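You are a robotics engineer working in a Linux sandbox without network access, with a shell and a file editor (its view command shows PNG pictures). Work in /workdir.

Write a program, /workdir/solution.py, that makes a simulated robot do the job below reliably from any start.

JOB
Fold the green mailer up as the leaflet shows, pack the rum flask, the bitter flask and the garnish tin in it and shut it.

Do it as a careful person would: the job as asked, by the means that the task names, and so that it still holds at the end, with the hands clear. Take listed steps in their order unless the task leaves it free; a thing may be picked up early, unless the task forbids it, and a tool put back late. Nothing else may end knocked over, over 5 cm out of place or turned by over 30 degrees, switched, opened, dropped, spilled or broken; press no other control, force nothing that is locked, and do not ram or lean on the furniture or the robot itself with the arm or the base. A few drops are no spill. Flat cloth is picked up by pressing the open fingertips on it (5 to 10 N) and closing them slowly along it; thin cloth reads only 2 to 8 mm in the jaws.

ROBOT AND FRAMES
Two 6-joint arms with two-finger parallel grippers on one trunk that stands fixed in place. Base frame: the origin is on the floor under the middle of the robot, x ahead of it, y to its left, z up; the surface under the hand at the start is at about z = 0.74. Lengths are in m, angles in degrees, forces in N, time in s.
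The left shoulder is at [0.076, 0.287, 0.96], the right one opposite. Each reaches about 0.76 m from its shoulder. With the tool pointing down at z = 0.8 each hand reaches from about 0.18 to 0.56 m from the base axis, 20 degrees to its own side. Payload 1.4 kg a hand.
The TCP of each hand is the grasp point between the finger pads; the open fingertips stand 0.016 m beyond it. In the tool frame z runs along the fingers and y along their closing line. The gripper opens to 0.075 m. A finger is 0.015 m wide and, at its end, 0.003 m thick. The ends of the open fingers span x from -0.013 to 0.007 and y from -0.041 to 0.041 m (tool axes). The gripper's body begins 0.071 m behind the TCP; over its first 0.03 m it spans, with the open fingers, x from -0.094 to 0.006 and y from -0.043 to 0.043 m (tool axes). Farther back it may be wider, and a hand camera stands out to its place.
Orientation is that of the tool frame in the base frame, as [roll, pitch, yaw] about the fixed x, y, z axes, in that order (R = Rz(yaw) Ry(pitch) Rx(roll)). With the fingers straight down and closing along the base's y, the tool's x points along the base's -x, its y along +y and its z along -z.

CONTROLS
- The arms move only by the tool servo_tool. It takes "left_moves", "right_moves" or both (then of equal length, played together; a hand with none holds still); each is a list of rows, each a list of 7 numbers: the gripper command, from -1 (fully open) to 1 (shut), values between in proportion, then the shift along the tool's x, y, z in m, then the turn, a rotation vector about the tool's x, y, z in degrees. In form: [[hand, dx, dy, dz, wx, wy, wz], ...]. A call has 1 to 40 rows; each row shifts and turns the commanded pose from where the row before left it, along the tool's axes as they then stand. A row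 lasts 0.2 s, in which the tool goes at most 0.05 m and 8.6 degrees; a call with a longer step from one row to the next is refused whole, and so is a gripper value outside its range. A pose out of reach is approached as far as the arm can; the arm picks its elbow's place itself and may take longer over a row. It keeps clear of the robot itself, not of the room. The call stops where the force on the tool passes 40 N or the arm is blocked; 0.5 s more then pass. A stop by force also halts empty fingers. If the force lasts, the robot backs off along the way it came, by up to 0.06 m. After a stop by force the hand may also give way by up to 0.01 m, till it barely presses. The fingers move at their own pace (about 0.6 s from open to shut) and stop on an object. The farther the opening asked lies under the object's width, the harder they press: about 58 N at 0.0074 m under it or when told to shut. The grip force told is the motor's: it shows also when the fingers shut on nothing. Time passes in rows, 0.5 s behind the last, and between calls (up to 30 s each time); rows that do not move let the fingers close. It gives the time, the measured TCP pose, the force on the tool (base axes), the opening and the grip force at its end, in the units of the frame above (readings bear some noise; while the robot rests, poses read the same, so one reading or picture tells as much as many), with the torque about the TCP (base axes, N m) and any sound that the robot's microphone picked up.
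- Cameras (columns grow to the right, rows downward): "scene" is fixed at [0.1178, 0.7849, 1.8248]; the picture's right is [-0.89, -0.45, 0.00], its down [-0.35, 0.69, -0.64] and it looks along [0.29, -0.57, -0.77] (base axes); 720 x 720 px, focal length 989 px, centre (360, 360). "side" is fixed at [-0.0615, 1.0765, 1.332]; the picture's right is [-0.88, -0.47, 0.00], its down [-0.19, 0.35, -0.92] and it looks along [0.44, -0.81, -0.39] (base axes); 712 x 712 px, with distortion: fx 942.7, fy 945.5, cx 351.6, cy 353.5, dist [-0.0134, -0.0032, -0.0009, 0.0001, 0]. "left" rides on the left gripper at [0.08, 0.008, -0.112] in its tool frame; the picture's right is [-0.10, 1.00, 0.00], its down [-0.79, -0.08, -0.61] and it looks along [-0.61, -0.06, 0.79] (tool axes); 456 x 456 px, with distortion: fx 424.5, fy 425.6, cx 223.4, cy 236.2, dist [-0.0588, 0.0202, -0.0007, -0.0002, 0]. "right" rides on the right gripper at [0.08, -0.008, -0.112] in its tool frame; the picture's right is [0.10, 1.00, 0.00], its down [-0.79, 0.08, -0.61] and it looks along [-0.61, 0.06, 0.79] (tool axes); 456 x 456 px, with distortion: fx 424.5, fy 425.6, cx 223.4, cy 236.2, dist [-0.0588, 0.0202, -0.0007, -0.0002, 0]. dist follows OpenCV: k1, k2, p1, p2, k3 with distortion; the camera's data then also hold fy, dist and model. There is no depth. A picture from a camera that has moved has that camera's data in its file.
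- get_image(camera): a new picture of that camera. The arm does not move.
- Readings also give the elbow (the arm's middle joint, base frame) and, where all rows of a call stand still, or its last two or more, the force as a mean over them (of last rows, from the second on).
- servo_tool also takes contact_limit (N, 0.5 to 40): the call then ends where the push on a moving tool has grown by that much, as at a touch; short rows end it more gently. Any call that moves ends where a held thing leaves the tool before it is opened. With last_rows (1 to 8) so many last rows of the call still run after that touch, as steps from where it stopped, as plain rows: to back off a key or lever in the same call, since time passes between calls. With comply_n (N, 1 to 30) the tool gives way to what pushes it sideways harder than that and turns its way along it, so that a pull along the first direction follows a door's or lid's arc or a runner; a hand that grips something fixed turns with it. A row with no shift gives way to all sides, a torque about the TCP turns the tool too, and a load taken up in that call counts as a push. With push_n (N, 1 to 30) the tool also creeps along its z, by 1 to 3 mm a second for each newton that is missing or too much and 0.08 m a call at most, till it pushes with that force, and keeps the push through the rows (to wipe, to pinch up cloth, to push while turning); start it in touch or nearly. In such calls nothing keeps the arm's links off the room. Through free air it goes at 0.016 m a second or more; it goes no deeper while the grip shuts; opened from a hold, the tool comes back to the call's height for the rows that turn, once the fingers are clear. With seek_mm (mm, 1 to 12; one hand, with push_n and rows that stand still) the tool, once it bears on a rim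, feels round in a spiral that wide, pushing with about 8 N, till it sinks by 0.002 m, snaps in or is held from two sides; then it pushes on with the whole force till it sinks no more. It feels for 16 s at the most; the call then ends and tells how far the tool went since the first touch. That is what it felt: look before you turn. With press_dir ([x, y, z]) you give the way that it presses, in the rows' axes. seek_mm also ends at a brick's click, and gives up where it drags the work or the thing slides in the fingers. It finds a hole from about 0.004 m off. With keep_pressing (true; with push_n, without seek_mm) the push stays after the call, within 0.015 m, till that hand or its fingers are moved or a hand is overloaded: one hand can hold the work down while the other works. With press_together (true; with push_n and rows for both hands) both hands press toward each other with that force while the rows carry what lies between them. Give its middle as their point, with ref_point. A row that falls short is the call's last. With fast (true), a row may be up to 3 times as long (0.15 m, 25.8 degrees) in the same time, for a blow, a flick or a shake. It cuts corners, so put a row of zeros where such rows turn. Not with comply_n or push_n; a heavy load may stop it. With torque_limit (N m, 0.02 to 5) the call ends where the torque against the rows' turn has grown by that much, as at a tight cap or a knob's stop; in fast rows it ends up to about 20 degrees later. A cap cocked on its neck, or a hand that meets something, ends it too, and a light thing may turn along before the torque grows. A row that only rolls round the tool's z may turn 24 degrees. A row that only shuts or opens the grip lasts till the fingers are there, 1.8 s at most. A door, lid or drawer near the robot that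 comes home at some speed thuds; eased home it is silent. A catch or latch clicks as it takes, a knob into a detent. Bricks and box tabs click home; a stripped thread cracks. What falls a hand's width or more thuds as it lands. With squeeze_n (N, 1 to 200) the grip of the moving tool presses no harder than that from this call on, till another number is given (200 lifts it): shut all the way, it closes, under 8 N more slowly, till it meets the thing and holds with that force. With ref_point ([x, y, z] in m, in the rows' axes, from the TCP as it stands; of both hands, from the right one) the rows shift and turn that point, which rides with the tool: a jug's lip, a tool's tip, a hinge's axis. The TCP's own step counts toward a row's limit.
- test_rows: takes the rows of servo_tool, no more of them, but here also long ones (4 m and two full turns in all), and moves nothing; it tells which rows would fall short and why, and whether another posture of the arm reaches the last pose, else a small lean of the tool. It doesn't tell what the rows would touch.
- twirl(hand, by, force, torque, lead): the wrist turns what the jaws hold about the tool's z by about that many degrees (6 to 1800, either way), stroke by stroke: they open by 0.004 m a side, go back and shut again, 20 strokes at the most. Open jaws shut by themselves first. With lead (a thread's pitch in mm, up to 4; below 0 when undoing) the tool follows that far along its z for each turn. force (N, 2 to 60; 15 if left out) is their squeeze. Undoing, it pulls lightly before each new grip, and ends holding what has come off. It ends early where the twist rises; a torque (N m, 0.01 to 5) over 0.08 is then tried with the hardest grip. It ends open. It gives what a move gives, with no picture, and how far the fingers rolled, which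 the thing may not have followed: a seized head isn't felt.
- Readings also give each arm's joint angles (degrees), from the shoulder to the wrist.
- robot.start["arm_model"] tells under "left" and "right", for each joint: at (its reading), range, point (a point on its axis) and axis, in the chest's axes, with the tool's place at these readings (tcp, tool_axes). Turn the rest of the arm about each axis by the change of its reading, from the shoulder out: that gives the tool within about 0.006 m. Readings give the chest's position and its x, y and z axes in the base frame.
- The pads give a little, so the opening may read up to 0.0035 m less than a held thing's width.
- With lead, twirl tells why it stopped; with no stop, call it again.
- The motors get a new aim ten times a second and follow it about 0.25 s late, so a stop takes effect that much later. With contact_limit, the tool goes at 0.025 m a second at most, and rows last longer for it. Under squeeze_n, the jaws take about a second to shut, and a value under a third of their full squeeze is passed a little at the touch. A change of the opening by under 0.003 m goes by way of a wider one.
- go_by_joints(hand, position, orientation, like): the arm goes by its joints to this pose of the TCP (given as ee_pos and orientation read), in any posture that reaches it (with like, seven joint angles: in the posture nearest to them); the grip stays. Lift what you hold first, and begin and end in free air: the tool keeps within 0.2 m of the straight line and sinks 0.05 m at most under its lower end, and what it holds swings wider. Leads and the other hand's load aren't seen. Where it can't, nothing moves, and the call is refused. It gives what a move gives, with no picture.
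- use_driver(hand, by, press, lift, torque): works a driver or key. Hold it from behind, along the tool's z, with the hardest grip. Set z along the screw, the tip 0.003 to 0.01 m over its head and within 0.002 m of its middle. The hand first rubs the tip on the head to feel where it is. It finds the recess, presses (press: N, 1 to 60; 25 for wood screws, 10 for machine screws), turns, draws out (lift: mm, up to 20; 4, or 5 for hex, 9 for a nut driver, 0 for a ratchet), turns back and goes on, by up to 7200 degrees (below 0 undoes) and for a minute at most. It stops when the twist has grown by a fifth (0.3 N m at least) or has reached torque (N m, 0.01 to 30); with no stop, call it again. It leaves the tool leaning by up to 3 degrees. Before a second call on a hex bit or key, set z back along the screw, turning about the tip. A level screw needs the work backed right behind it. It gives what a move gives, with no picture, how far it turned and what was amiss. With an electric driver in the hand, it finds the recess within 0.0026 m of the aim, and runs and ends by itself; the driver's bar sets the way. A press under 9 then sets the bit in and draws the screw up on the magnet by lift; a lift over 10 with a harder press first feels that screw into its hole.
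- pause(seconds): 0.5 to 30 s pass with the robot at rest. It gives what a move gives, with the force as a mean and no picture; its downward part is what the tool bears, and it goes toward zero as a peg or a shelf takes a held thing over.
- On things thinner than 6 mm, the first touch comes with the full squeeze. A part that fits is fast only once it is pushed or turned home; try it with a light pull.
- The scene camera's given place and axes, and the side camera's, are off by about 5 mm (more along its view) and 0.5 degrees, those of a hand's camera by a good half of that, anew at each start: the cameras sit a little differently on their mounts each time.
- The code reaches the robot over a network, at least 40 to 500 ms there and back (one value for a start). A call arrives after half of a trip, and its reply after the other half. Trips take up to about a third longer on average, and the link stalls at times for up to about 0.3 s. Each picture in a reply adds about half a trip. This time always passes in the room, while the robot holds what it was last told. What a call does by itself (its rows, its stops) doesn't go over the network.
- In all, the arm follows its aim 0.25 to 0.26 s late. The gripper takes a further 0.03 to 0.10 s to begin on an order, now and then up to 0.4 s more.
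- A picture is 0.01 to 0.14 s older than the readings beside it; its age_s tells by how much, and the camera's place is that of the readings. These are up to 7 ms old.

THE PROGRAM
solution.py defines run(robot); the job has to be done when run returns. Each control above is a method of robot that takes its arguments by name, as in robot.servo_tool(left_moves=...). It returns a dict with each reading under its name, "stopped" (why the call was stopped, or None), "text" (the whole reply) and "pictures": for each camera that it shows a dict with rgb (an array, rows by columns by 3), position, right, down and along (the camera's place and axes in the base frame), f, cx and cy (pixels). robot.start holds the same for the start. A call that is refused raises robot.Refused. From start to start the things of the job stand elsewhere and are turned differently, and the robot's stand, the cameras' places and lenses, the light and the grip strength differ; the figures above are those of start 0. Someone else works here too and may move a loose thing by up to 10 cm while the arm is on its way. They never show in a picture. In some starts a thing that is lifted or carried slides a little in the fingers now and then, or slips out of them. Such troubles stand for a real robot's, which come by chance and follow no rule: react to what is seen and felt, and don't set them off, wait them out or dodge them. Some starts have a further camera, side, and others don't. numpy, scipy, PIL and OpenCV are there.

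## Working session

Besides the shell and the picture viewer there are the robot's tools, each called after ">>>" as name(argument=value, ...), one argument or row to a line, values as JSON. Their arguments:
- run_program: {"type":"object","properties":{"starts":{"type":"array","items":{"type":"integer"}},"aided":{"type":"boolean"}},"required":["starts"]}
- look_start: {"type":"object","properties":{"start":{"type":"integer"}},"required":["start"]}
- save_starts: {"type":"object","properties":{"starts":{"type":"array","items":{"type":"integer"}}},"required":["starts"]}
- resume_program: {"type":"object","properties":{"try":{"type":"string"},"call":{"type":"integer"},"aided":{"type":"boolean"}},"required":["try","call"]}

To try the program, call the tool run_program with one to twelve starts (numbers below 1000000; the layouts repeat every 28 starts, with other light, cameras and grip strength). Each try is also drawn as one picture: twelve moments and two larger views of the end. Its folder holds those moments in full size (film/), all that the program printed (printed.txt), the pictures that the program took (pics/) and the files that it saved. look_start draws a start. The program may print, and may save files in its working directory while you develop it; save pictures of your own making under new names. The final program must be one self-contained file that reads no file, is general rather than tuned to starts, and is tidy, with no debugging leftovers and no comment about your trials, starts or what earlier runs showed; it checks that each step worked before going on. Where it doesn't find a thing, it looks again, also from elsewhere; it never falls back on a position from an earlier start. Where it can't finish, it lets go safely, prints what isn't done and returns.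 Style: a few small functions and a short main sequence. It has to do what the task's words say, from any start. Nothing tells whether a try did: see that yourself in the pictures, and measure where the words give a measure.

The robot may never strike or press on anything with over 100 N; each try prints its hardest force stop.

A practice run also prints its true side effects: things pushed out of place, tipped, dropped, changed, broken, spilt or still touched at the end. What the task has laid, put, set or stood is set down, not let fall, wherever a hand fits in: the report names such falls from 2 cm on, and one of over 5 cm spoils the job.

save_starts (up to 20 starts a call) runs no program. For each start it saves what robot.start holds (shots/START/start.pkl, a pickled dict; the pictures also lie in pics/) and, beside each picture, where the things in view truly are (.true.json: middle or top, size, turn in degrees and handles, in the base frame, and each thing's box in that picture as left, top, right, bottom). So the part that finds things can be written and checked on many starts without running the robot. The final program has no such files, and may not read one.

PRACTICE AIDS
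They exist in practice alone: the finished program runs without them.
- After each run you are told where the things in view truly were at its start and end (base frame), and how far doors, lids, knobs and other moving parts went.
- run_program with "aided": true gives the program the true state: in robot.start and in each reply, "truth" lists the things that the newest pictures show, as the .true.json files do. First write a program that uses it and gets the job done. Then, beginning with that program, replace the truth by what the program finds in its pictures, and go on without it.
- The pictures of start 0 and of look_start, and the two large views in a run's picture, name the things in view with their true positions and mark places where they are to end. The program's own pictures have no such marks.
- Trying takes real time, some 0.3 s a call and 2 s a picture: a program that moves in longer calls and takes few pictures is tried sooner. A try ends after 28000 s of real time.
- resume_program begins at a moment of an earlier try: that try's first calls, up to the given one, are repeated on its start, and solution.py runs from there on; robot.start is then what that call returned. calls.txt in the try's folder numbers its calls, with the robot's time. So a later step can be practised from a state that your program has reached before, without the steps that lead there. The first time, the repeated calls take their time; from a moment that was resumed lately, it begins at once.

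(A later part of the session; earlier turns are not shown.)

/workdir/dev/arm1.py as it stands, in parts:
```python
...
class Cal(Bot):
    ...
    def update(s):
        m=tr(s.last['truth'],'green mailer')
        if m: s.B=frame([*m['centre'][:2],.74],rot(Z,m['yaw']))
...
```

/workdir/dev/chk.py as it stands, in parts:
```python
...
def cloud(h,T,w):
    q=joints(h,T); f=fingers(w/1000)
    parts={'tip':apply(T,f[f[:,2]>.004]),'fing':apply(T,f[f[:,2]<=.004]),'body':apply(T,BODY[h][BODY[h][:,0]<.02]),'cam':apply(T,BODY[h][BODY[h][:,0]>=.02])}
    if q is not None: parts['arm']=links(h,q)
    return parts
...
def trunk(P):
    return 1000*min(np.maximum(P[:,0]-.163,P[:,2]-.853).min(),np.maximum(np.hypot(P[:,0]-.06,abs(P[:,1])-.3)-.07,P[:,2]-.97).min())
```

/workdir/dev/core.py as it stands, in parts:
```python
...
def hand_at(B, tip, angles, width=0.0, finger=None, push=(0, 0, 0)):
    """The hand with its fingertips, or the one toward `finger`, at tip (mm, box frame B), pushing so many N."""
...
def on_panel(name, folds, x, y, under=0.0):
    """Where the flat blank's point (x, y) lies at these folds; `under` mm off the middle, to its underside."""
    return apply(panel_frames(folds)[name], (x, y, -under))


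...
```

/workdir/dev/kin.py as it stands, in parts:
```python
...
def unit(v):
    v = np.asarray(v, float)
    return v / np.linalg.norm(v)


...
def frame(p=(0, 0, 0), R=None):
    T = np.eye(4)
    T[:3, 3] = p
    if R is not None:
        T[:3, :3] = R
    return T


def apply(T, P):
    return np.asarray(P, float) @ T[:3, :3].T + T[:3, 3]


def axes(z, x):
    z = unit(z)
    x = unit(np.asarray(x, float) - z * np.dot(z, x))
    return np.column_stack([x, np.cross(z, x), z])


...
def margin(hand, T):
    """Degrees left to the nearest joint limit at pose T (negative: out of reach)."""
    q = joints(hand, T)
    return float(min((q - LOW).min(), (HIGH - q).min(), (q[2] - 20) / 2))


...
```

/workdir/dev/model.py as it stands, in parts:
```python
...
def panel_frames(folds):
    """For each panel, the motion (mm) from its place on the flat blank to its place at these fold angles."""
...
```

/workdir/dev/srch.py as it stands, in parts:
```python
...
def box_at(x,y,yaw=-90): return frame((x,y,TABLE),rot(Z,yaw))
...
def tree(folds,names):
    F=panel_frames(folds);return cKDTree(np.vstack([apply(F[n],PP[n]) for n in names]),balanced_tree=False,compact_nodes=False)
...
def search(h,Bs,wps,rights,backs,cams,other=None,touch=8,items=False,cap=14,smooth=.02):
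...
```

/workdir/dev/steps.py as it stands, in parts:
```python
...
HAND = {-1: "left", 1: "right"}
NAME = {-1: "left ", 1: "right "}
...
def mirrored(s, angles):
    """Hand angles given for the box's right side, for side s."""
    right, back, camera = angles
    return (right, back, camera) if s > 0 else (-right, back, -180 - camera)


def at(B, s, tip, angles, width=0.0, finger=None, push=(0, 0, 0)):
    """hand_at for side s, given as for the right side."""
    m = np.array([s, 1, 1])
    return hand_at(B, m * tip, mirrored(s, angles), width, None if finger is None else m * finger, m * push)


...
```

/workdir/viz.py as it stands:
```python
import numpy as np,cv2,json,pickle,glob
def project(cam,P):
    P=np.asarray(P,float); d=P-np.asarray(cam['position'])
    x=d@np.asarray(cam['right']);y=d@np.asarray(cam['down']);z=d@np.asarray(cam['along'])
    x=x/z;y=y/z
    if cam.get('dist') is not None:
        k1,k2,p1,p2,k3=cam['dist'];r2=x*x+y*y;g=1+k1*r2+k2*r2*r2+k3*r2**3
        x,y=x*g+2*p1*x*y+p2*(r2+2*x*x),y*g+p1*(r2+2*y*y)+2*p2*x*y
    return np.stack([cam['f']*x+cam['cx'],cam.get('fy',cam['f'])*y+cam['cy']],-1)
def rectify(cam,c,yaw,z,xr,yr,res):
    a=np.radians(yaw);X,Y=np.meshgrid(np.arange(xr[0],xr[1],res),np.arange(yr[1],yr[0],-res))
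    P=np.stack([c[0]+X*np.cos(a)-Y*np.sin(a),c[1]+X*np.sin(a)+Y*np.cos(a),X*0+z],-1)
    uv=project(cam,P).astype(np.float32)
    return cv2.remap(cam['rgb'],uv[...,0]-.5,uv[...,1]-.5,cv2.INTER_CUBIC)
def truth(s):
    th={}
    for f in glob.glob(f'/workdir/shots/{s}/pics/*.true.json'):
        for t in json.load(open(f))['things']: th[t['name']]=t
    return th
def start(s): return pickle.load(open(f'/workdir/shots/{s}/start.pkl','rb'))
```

```bash
cd /workdir; cat > dev/t.py <<'E'
import sys;sys.path[:0]=['/workdir/dev','/workdir']
from srch import *
from viz import truth
print(truth(0)['rum flask'],truth(0)['garnish tin'],truth(0).get('green mailer inside'))
for s in range(28):
    t=truth(s);o=[]
    for n in ('rum flask','bitter flask','garnish tin'):
        if n not in t: o.append('--');continue
        c=t[n]['centre'];yaw=[v for k,v in t[n].items() if 'turn' in k or 'yaw' in k][0]
        yaw=(yaw+180)%180-180
        ok=[l for l in range(0,70,5) if margin('right',hand_at(frame(c,rot(Z,yaw)),(0,0,-6),(0,-l,-90)).pose)>3]
        o.append('(%.2f %.2f %4.0f) %s'%(c[0],c[1],yaw,(ok[0],ok[-1]) if ok else None))
    b=t.get('goods board');print(s,*o,b and np.round(b['centre'][:2],2))
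E
python3 dev/t.py
```

```text
{'name': 'rum flask', 'centre': [0.498, -0.172, 0.76], 'size': [0.042, 0.088, 0.02], 'yaw': 4.0, 'tilt': 0, 'foot_top_z': [0.75, 0.77], 'box': [-15, 292, 11, 326]} {'name': 'garnish tin', 'centre': [0.682, -0.159, 0.759], 'size': [0.048, 0.085, 0.018], 'yaw': 7.0, 'tilt': 0, 'foot_top_z': [0.75, 0.768]} {'name': 'green mailer inside', 'top': [0.442, 0.188, 0.743], 'size': [0.152, 0.086], 'yaw': -125.0}
0 (0.50 -0.17 -176) (0, 35) (0.59 -0.17 -180) None (0.68 -0.16 -173) None [ 0.59 -0.16]
1 (0.41 -0.09  -15) (0, 65) (0.49 -0.12  -19) (0, 65) (0.58 -0.14  -12) (20, 65) None
2 (0.38 -0.22  -26) (0, 65) (0.47 -0.26  -30) (0, 65) (0.55 -0.30  -23) (0, 65) [ 0.47 -0.26]
3 (0.45 -0.36  -66) (0, 65) (0.41 -0.28  -70) (0, 60) (0.37 -0.19  -63) (0, 60) [ 0.41 -0.28]
4 (0.52 -0.40 -107) (0, 65) (0.54 -0.32 -111) (0, 65) (0.57 -0.23 -104) (10, 65) None
5 (0.52 -0.37  -31) (0, 65) (0.44 -0.32  -35) (0, 65) (0.36 -0.27  -28) (0, 65) [ 0.44 -0.32]
6 (0.34 -0.35  -26) (0, 60) (0.42 -0.39  -30) (0, 65) (0.51 -0.43  -23) (0, 65) [ 0.42 -0.39]
7 (0.51 -0.30  -80) (0, 65) (0.50 -0.21  -84) (0, 65) (0.48 -0.12  -77) (0, 65) None
8 (0.66 -0.30  -15) None (0.57 -0.27  -19) (5, 65) (0.48 -0.25  -12) (0, 65) None
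9 (0.47 -0.21 -152) (0, 65) (0.55 -0.16 -156) (0, 65) (0.63 -0.12 -149) None [ 0.55 -0.16]
10 (0.67 -0.28 -171) None (0.58 -0.29 -175) (0, 45) (0.48 -0.30 -168) (0, 65) None
11 (0.53 -0.25  -66) (0, 65) (0.56 -0.34  -70) (5, 65) (0.60 -0.42  -63) (20, 65) None
12 (0.46 -0.30  -75) (0, 65) (0.44 -0.21  -79) (0, 65) (0.41 -0.12  -72) (0, 65) [ 0.44 -0.21]
13 (0.52 -0.19  -99) (0, 65) (0.53 -0.10 -103) (5, 65) (0.54 -0.01  -96) (20, 65) None
14 (0.39 -0.24 -172) (0, 40) (0.48 -0.23 -176) (0, 40) (0.57 -0.21 -169) (0, 35) None
15 (0.57 -0.02 -128) (50, 65) (0.51 -0.09 -132) (0, 65) (0.46 -0.16 -125) (0, 65) None
16 (0.44 -0.24  -28) (0, 65) (0.52 -0.28  -32) (0, 65) (0.60 -0.32  -25) (20, 65) None
17 (0.63 -0.25  -15) (45, 65) (0.54 -0.23  -19) (0, 65) (0.45 -0.20  -12) (0, 65) [ 0.54 -0.23]
18 (0.48 -0.06  -79) (0, 65) (0.50 -0.15  -83) (0, 65) (0.52 -0.24  -76) (0, 65) [ 0.5  -0.15]
19 (0.75 -0.11   -1) None (0.66 -0.11   -5) None (0.57 -0.11 -178) (0, 0) [ 0.66 -0.11]
20 (0.48 -0.38  -57) (0, 65) (0.43 -0.30  -61) (0, 65) (0.38 -0.22  -54) (0, 60) [ 0.43 -0.3 ]
21 (0.67 -0.26   -4) None (0.58 -0.25   -8) (5, 65) (0.49 -0.24   -1) (0, 65) [ 0.58 -0.25]
22 (0.67 -0.19 -180) None (0.57 -0.19   -4) (10, 65) (0.48 -0.19 -177) (0, 35) None
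23 (0.40 -0.16 -160) (0, 45) (0.48 -0.13 -164) (0, 45) (0.57 -0.10 -157) None None
24 (0.37 -0.41  -98) (0, 60) (0.38 -0.32 -102) (0, 60) (0.40 -0.23  -95) (0, 60) [ 0.38 -0.32]
25 (0.55 -0.32 -120) (5, 65) (0.60 -0.24 -124) (15, 65) (0.64 -0.16 -117) (35, 65) None
26 (0.60 -0.36  -79) (15, 65) (0.58 -0.27  -83) (10, 65) (0.57 -0.18  -76) (10, 65) None
27 (0.69 -0.12 -145) None (0.62 -0.17 -149) None (0.54 -0.23 -142) (0, 65) None
```

```bash
cd /workdir; cat > dev/t.py <<'E'
import sys;sys.path[:0]=['/workdir/dev','/workdir']
from srch import *
from steps import *
from viz import truth
boards=[]
for s in range(28):
    t=truth(s);a,b,c=[np.array(t[n]['centre'][:2]) for n in('rum flask','bitter flask','garnish tin')]
    u=unit(c-a);v=np.array([-u[1],u[0]]);m=(a+c)/2
    boards.append(np.array([m+u*i+v*j for i in np.linspace(-.145,.145,30) for j in np.linspace(-.06,.06,13)]))
def free(B):
    o=[]
    for b in boards:
        p=apply(np.linalg.inv(B),np.c_[b,b[:,0]*0+TABLE])*1000
        o.append(np.hypot(np.maximum(abs(p[:,0])-100,0),np.maximum(abs(p[:,1])-62,0)).min())
    return np.sort(o)[:2].round()
mg=lambda h,sp:margin(h,sp.pose)
for yaw in (-90,-75,-60,-45,-30):
  for x,y in((.38,.16),(.41,.16),(.36,.13),(.38,.13),(.40,.13),(.38,.10)):
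    B=box_at(x,y,yaw)
    pl=min(mg('right',hand_at(B,(xx,8,z),(0,-33,-90))) for xx in(-53,53) for z in(8,90))
    hl=[mg(HAND[s],at(B,s,(45,-58,41),(30,-2,0))) for s in(-1,1)]
    print(yaw,x,y,'free',free(B),'place %.0f'%pl,'hold',np.round(hl))
E
python3 dev/t.py
```

```text
-90 0.38 0.16 free [50. 76.] place -13 hold [37. 36.]
-90 0.41 0.16 free [21. 63.] place -16 hold [38. 33.]
-90 0.36 0.13 free [50. 50.] place -0 hold [33. 42.]
-90 0.38 0.13 free [45. 46.] place -5 hold [38. 40.]
-90 0.4 0.13 free [26. 43.] place -8 hold [42. 38.]
-90 0.38 0.1 free [17. 20.] place 13 hold [39. 44.]
-75 0.38 0.16 free [36. 71.] place -5 hold [30. 34.]
-75 0.41 0.16 free [23. 57.] place -8 hold [37. 30.]
-75 0.36 0.13 free [45. 48.] place 16 hold [26. 40.]
-75 0.38 0.13 free [25. 42.] place 13 hold [31. 38.]
-75 0.4 0.13 free [ 7. 38.] place 9 hold [35. 35.]
-75 0.38 0.1 free [14. 20.] place 21 hold [33. 41.]
-60 0.38 0.16 free [47. 63.] place 12 hold [25. 29.]
-60 0.41 0.16 free [32. 59.] place 5 hold [32. 24.]
-60 0.36 0.13 free [34. 35.] place 23 hold [24. 36.]
-60 0.38 0.13 free [21. 33.] place 21 hold [28. 33.]
-60 0.4 0.13 free [11. 38.] place 18 hold [32. 30.]
-60 0.38 0.1 free [6. 7.] place 27 hold [31. 36.]
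-45 0.38 0.16 free [54. 68.] place 20 hold [25. 21.]
-45 0.41 0.16 free [32. 62.] place 15 hold [31. 14.]
-45 0.36 0.13 free [39. 47.] place 28 hold [25. 27.]
-45 0.38 0.13 free [32. 38.] place 26 hold [29. 25.]
-45 0.4 0.13 free [18. 35.] place 24 hold [32. 22.]
-45 0.38 0.1 free [11. 11.] place 32 hold [33. 22.]
-30 0.38 0.16 free [50. 73.] place 22 hold [28.  6.]
-30 0.41 0.16 free [24. 66.] place 16 hold [ 34. -14.]
-30 0.36 0.13 free [47. 52.] place 30 hold [29.  8.]
-30 0.38 0.13 free [35. 44.] place 27 hold [33.  7.]
-30 0.4 0.13 free [17. 40.] place 24 hold [36.  5.]
-30 0.38 0.1 free [15. 20.] place 31 hold [38.  3.]
```

```bash
cd /workdir; cat > dev/t.py <<'E'
import sys;sys.path[:0]=['/workdir/dev']
from srch import *
from steps import *
BOX={'front':86,'back':88,'lid':0}
for s in('left ','right '): BOX.update({s+'outer':90,s+'top':88,s+'inner':92,s+'front ear':90,s+'back ear':90})
if __name__=='__main__':
  s=int(sys.argv[1]);h=HAND[s];n=NAME[s]+'wing'
  for yaw in (-60,):
    B=box_at(.38,.16,yaw);wps=[]
    for a in (0,30,60,90,120,145,170):
        fo={**BOX,n:min(a,163),'back':92 if a<100 else 84,'lid':5 if a<70 else 0}
        wps.append(dict(tip=on_panel(n,{**fo,n:a},s*130,185,4),folds=fo,on=[n]))
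    other=((-45*s,-60,41),mirrored(-s,(30,-2,0)),0)
    search(h,[B],wps,[s*v for v in range(-20,71,15)],range(-65,21,15),range(-180,31,15) if s>0 else range(-240,1,15),other,cap=16)
E
(python3 dev/t.py 1 > /tmp/a.txt & python3 dev/t.py -1 > /tmp/b.txt; wait; cat /tmp/a.txt /tmp/b.txt)
```

```text
   [130.  50. 130.] (55, -20, -30) 1 touch ['']
   [126.  29. 127.] (55, -20, -30) 12 touch ['']
   [112.  12. 125.] (55, -50, -60) 15 touch ['']
   [ 91.   9. 128.] (55, -50, -60) 15 touch ['']
   [ 69.  31. 133.] (55, -50, -60) 20 touch ['']
   [ 54.  42. 132.] (55, -50, -60) 17 touch ['']
   [ 46.  59. 130.] (55, -65, -60) 12 touch ['']
   [-130.   50.  130.] (-55, 10, -195) 9 touch ['']
   [-126.   29.  127.] (-70, -5, -165) 15 touch ['']
   [-112.   12.  125.] (-70, -20, -150) 19 joint [[-27, -3, 156, -1, 21, -52]]
   [-91.   9. 128.] (-70, -20, -150) 16 joint [[-21, -4, 159, -14, 25, -39]]
   [-69.  31. 133.] (-70, -20, -150) 17 touch ['']
   [-54.  42. 132.] (-55, -35, -150) 14 body ['']
   [-46.  59. 130.] (-40, -50, -150) 13 touch ['']
```

```bash
cd /workdir; cat > dev/t2.py <<'E'
import sys;sys.path[:0]=['/workdir/dev']
from t import *
def pinch(B,fo,s,beta,cam,x=66,r=30):
    z=-(np.sin(np.radians(beta))*s*X+np.cos(np.radians(beta))*Y);R=axes(z,np.cross(Z,z)*cam*s)
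    F=panel_frames(fo)['flap'];R=F[:3,:3]@R
    return B@frame(apply(F,(s*x,229.2+r,0))/1000-R@TIP,R)
for yaw in(-90,-60,-45):
 B=box_at(.38,.16,yaw)
 for s in(-1,1):
  h=HAND[s]
  O=cKDTree(np.vstack(list(cloud(OTHER[h],at(B,-s,(45,-58,41),(30,-2,0)).pose,0).values())))
  for cam in(1,-1):
   for beta in(30,45,60,75,90):
    o=[]
    for a in(0,30,60,90,115):
        fo={**BOX,'left wing':92,'right wing':92,'flap':a};T=pinch(B,fo,s,beta,cam);C=cloud(h,T,0);P=np.vstack(list(C.values()))
        t=tree(fo,[n for n in PANELS if n!='flap'])
        o.append((margin(h,T),trunk(np.vstack([C['body'],C['cam'],C['arm'][:395]])),t.query(apply(np.linalg.inv(B),P)*1000)[0].min(),O.query(P)[0].min()*1000))
    o=np.array(o)
    if o[:,0].min()>0: print(yaw,h,cam,beta,'joint',o[:,0].round(),'trunk box hand',o[:,1:].min(0).round())
E
python3 dev/t2.py
```

```text
-90 right 1 90 joint [27. 24. 15.  6.  2.] trunk box hand [96.  1. 83.]
```

```bash
cd /workdir; cat > dev/t3.py <<'E'
import sys;sys.path[:0]=['/workdir/dev']
from t import *
def pinch(B,fo,s,beta,cam,x=66,r=30):
    z=-(np.sin(np.radians(beta))*s*X+np.cos(np.radians(beta))*Y);R=axes(z,np.cross(Z,z)*cam*s)
    F=panel_frames(fo)['flap'];R=F[:3,:3]@R
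    return B@frame(apply(F,(s*x,229.2+r,0))/1000-R@TIP,R)
if __name__=='__main__':
 for yaw in(-120,-105,-90,-75,-60,-30,0):
  B=box_at(.38,.16,yaw)
  for s in(-1,1):
   for h in SIDE:
    best=[]
    for cam in(1,-1):
     for beta in range(0,111,15):
      m=[margin(h,pinch(B,{**BOX,'flap':a},s,beta,cam,x=66*min(1,beta/30))) for a in range(0,131,10)]
      k=next((i for i,v in enumerate(m) if v<3),14)
      if k>7: best.append((10*k-10,cam,beta))
    if best: print(yaw,s,h,sorted(best)[::-1][:7])
E
python3 dev/t3.py
```

```text
-120 -1 left [(80, 1, 0), (80, -1, 0)]
-120 1 left [(80, 1, 15), (80, 1, 0), (80, -1, 15), (80, -1, 0)]
-120 1 right [(90, 1, 60), (90, 1, 45), (90, 1, 30), (80, 1, 75)]
-105 -1 left [(80, 1, 15), (80, 1, 0), (80, -1, 15), (80, -1, 0)]
-105 1 left [(80, 1, 0), (80, -1, 0)]
-105 1 right [(90, 1, 45), (90, 1, 30), (80, 1, 75), (80, 1, 60), (70, 1, 90)]
-90 -1 left [(90, -1, 60), (80, 1, 45), (80, 1, 15), (80, -1, 45), (80, -1, 30), (80, -1, 15), (80, -1, 0)]
-90 1 left [(80, 1, 0)]
-90 1 right [(100, 1, 90), (90, 1, 75), (90, 1, 45), (80, 1, 60)]
-75 -1 left [(80, 1, 75), (80, 1, 15), (80, -1, 75), (80, -1, 60), (70, 1, 60), (70, 1, 30), (70, -1, 45)]
-75 1 right [(110, 1, 90), (90, 1, 75), (90, 1, 60), (90, -1, 45)]
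-60 -1 left [(90, 1, 0), (80, 1, 15), (70, 1, 30), (70, -1, 75), (70, -1, 60)]
-60 1 left [(90, -1, 0)]
-30 -1 left [(80, 1, 45), (80, 1, 30), (80, 1, 15)]
0 -1 left [(80, 1, 75), (80, 1, 60), (70, 1, 45)]
0 -1 right [(110, 1, 90), (100, 1, 75), (100, -1, 60)]
```

```bash
cd /workdir; cat > dev/t2.py <<'E'
import sys;sys.path[:0]=['/workdir/dev']
from t import *
W={**BOX,'left wing':92,'right wing':92}
def flap_pt(g,phi,s=42,back=90): 
    fo={**W,'back':back,'lid':180-back-g,'flap':phi};return fo,on_panel('flap',fo,0,229.2+s,4)
if __name__=='__main__':
  B=box_at(.38,.16,-60)
  if sys.argv[1]=='a':
    print('backstop')
    wps=[dict(tip=(0,63,1),folds={**W,'back':84,'flap':50},on=['back'])]
    search('left',[B],wps,range(-70,1,10),range(-10,41,10),range(-270,1,15),None,cap=20)
    wps=[dict(tip=(0,63,1),folds={**W,'back':88,'lid':40,'flap':50},on=['back'])]
    search('left',[B],wps,range(-70,1,10),range(-10,41,10),range(-270,1,15),None,cap=20)
    print('preflap')
    for x in(0,):
     for cam in(180,0):
      for right in(0,15,-15):
        print(cam,right,[ (a,round(margin('left',T)),round(trunk(np.vstack(list(cloud('left',T,0).values()))[:-409]))) for a in(0,30,60,80,90,100) for T in[hand_at(B,on_panel('flap',{**W,'back':84,'flap':a},x,229.2+22),(right,6-a,cam)).pose]])
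  else:
    wps=[dict(tip=p,folds=fo,on=['flap']) for g,phi in((92,50),(88,75),(75,90),(55,95),(35,104),(26,104)) for fo,p in[flap_pt(g,phi)]]
    search('right',[B],wps,range(-10,51,10),range(-60,11,10),range(-180,31,30),None,cap=16)
E
(python3 dev/t2.py a > /tmp/a.txt & python3 dev/t2.py b > /tmp/b.txt; wait; cat /tmp/a.txt /tmp/b.txt)
```

```text
backstop
   [ 0 63  1] (-30, 40, -150) 4 finger ['']
   [ 0 63  1] (-20, 40, -180) 6 finger ['']
preflap
180 0 [(0, -1, 241), (30, 33, 187), (60, 38, 139), (80, 20, 99), (90, 13, 80), (100, -23, 32)]
180 15 [(0, -31, 258), (30, 13, 202), (60, 33, 148), (80, 13, 103), (90, 4, 88), (100, -99, 86)]
180 -15 [(0, 16, 223), (30, 43, 171), (60, 43, 131), (80, 29, 92), (90, 12, 64), (100, -23, 10)]
0 0 [(0, -10, 207), (30, -19, 164), (60, -22, 122), (80, -9, 87), (90, 11, 55), (100, -39, 1)]
0 15 [(0, -15, 219), (30, -30, 170), (60, -46, 137), (80, -57, 94), (90, -57, 68), (100, -78, 23)]
0 -15 [(0, -5, 197), (30, -10, 155), (60, -6, 84), (80, 8, 45), (90, -7, 38), (100, -41, 8)]
   [  0.  32. 205.] (10, -30, 0) 11 joint [[60, 51, 43, 55, 95, -65]]
   [  0.  13. 187.] (10, -30, 0) 19 joint [[61, 44, 58, 46, 96, -64]]
   [  0. -13. 163.] (10, -30, 0) 27 joint [[62, 39, 73, 37, 97, -62]]
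   [  0. -41. 130.] (10, -30, 0) 28 touch ['']
   [  0. -52.  90.] (10, -30, 0) 22 touch ['']
   [  0. -55.  72.] (10, -30, 0) 15 finger ['']
```

```bash
cd /workdir; ls; ls dev; wc -l dev/*.py; cat dev/core.py
```

```text
dev
mont.py
pics
runs
shots
solution.py
start0
viz.py
__pycache__
aid.py
arm0.py
arm1.py
cal0.py
cal1.py
chk.py
core.py
dry.py
fit0.py
kin.py
lay.py
model.py
probe.py
shape.py
srch.py
steps.py
steps_old.py
t.py
t2.py
t3.py
   70 dev/aid.py
   54 dev/arm0.py
   36 dev/arm1.py
   26 dev/cal0.py
   33 dev/cal1.py
   45 dev/chk.py
  115 dev/core.py
   47 dev/dry.py
   52 dev/fit0.py
   96 dev/kin.py
   10 dev/lay.py
   39 dev/model.py
   15 dev/probe.py
   25 dev/shape.py
   56 dev/srch.py
  291 dev/steps.py
  130 dev/steps_old.py
   14 dev/t.py
   21 dev/t2.py
   18 dev/t3.py
 1193 total
from collections import namedtuple
import numpy as np
from model import *
TIP = np.array([0.002, 0, 0.016])
OTHER = {"left": "right", "right": "left"}


def attitude(right, back, camera):
    """A hand that points down with its camera toward that bearing, then leans to the box's right and back."""
    return rot(X, -back) @ rot(Y, right) @ rot(Z, camera) @ np.diag([1.0, -1, -1])


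Spot = namedtuple("Spot", "pose width load", defaults=(np.zeros(6),))
STIFFNESS = np.array([260, 320, 260, 23, 14, 12.0])


def hand_at(B, tip, angles, width=0.0, finger=None, push=(0, 0, 0)):
    """The hand with its fingertips, or the one toward `finger`, at tip (mm, box frame B), pushing so many N."""
    R = attitude(*angles)
    side = 0 if finger is None else np.sign(R[:, 1] @ finger)
    arm = R @ (TIP + Y * side * width / 2000)
    load = np.r_[B[:3, :3] @ push, B[:3, :3] @ np.cross(arm, push)]
    return Spot(B @ frame(np.asarray(tip) / 1000 - arm, R), width, load)


def on_panel(name, folds, x, y, under=0.0):
    """Where the flat blank's point (x, y) lies at these folds; `under` mm off the middle, to its underside."""
    return apply(panel_frames(folds)[name], (x, y, -under))


def eased(hand, T, slack=2.0):
    """Pose T, tilted about the fingertips by as little as it takes to bring it within the arm's reach."""
    tip = apply(T, TIP)
    turns = [frame(tip, rot(k * a, 1.5)) @ frame(-tip) for a in (X, Y, Z) for k in (1, -1)]
    for _ in range(25):
        if margin(hand, T) >= slack:
            break
        T = max((turn @ T for turn in turns), key=lambda U: margin(hand, U))
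    return T


class Trouble(Exception):
    pass


class Arms:
    """Both arms: keeps the commanded poses and corrects them by each arm's measured joint offsets."""

    def __init__(self, robot):
        self.robot, self.last = robot, robot.start
        self.offsets = {h: np.zeros(6) for h in SIDE}
        self.sink = {h: 0.0 for h in SIDE}
        self.aim = {h: self.reading(h) for h in SIDE}
        self.spot = {h: Spot(self.aim[h], 0) for h in SIDE}
        self.grip = {h: min(75.0, self.width(h)) if self.last[h + "_finger_force"] < 5 else 0.0 for h in SIDE}

    def reading(self, hand):
        R = Rotation.from_euler("xyz", self.last[hand + "_orientation"], degrees=True).as_matrix()
        return frame(self.last[hand + "_ee_pos"], R)

    def width(self, hand):
        return self.last[hand + "_gripper_width"] * 1000

    def to_aim(self, hand, T, load=np.zeros(6)):
        T = eased(hand, frame(Z * self.sink[hand]) @ T)
        if margin(hand, T) < 0:
            raise Trouble("the %s arm cannot reach a pose %s %s" % (hand, T[:3, 3].round(3), joints(hand, T)))
        q = joints(hand, T)
        return forward(hand, q - self.offsets[hand] + np.degrees(jacobian(hand, q, T[:3, 3]).T @ load / STIFFNESS))

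    def from_aim(self, hand, T):
        return frame(-Z * self.sink[hand]) @ forward(hand, joints(hand, T) + self.offsets[hand])

    def pose(self, hand):
        return self.from_aim(hand, self.reading(hand))

    def tip(self, hand, B):
        return apply(np.linalg.inv(B) @ self.pose(hand), TIP) * 1000

    def move(self, paths, step=30, turn=8.0, settle=0, **options):
        """Plays paths {hand: [(pose, opening), ...]} together, at most step mm and turn degrees a row."""
        rows = {h: [] for h in paths}
        for stage in zip(*paths.values()):
            goals = {h: (self.to_aim(h, s.pose, s.load), s.width) for h, s in zip(paths, stage)}
            self.spot.update(zip(paths, stage))
            steps = {h: (T[:3, 3] - self.aim[h][:3, 3], turn_of(self.aim[h][:3, :3].T @ T[:3, :3]))
                     for h, (T, _) in goals.items()}
            n = 1 + int(max(max(np.linalg.norm(d) * 1000 / step, np.linalg.norm(w) / turn) for d, w in steps.values()))
            for h, (d, w) in steps.items():
                R, (T, width) = self.aim[h][:3, :3], goals[h]
                for opening in np.linspace(self.grip[h], width, n + 1)[1:]:
                    rows[h].append([float(v) for v in (np.clip(1 - opening / 37.5, -1, 1), *(R.T @ d / n), *(w / n))])
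                    R = R @ Rotation.from_rotvec(w / n, degrees=True).as_matrix()
                self.aim[h], self.grip[h] = T, width
        for h in rows:
            rows[h] += [[rows[h][-1][0]] + [0.0] * 6] * settle
        for i in range(0, len(rows[h]), 40):
            self.last = self.robot.servo_tool(**{h + "_moves": rows[h][i:i + 40] for h in rows}, **options)
            if self.last["stopped"] or "short by" in self.last["text"]:
                print('STOP', self.last["stopped"], [l for l in self.last["text"].split('\n') if 'short by' in l])
                self.aim.update({h: self.reading(h) for h in (SIDE if self.last["stopped"] else rows)})
                return False
        return True

    def travel(self, goals, **options):
        """Goes through free air to goals {hand: (pose, opening)}, by the joints."""
        ends = {h: (joints(h, self.from_aim(h, self.aim[h])), joints(h, eased(h, T))) for h, (T, *_) in goals.items()}
        for h, (T, *_) in goals.items():
            self.to_aim(h, T)
        n = 1 + int(max(abs(b - a).max() for a, b in ends.values()) / 5)
        return self.move({h: [Spot(forward(h, a + (b - a) * t), goals[h][1]) for t in np.linspace(0, 1, n + 1)[1:]]
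                          for h, (a, b) in ends.items()}, step=48, turn=8.4, **options)

    def jaws(self, hand, width, rows=3, **options):
        return self.move({hand: [self.spot[hand]._replace(width=width)]}, settle=rows, **options)
```

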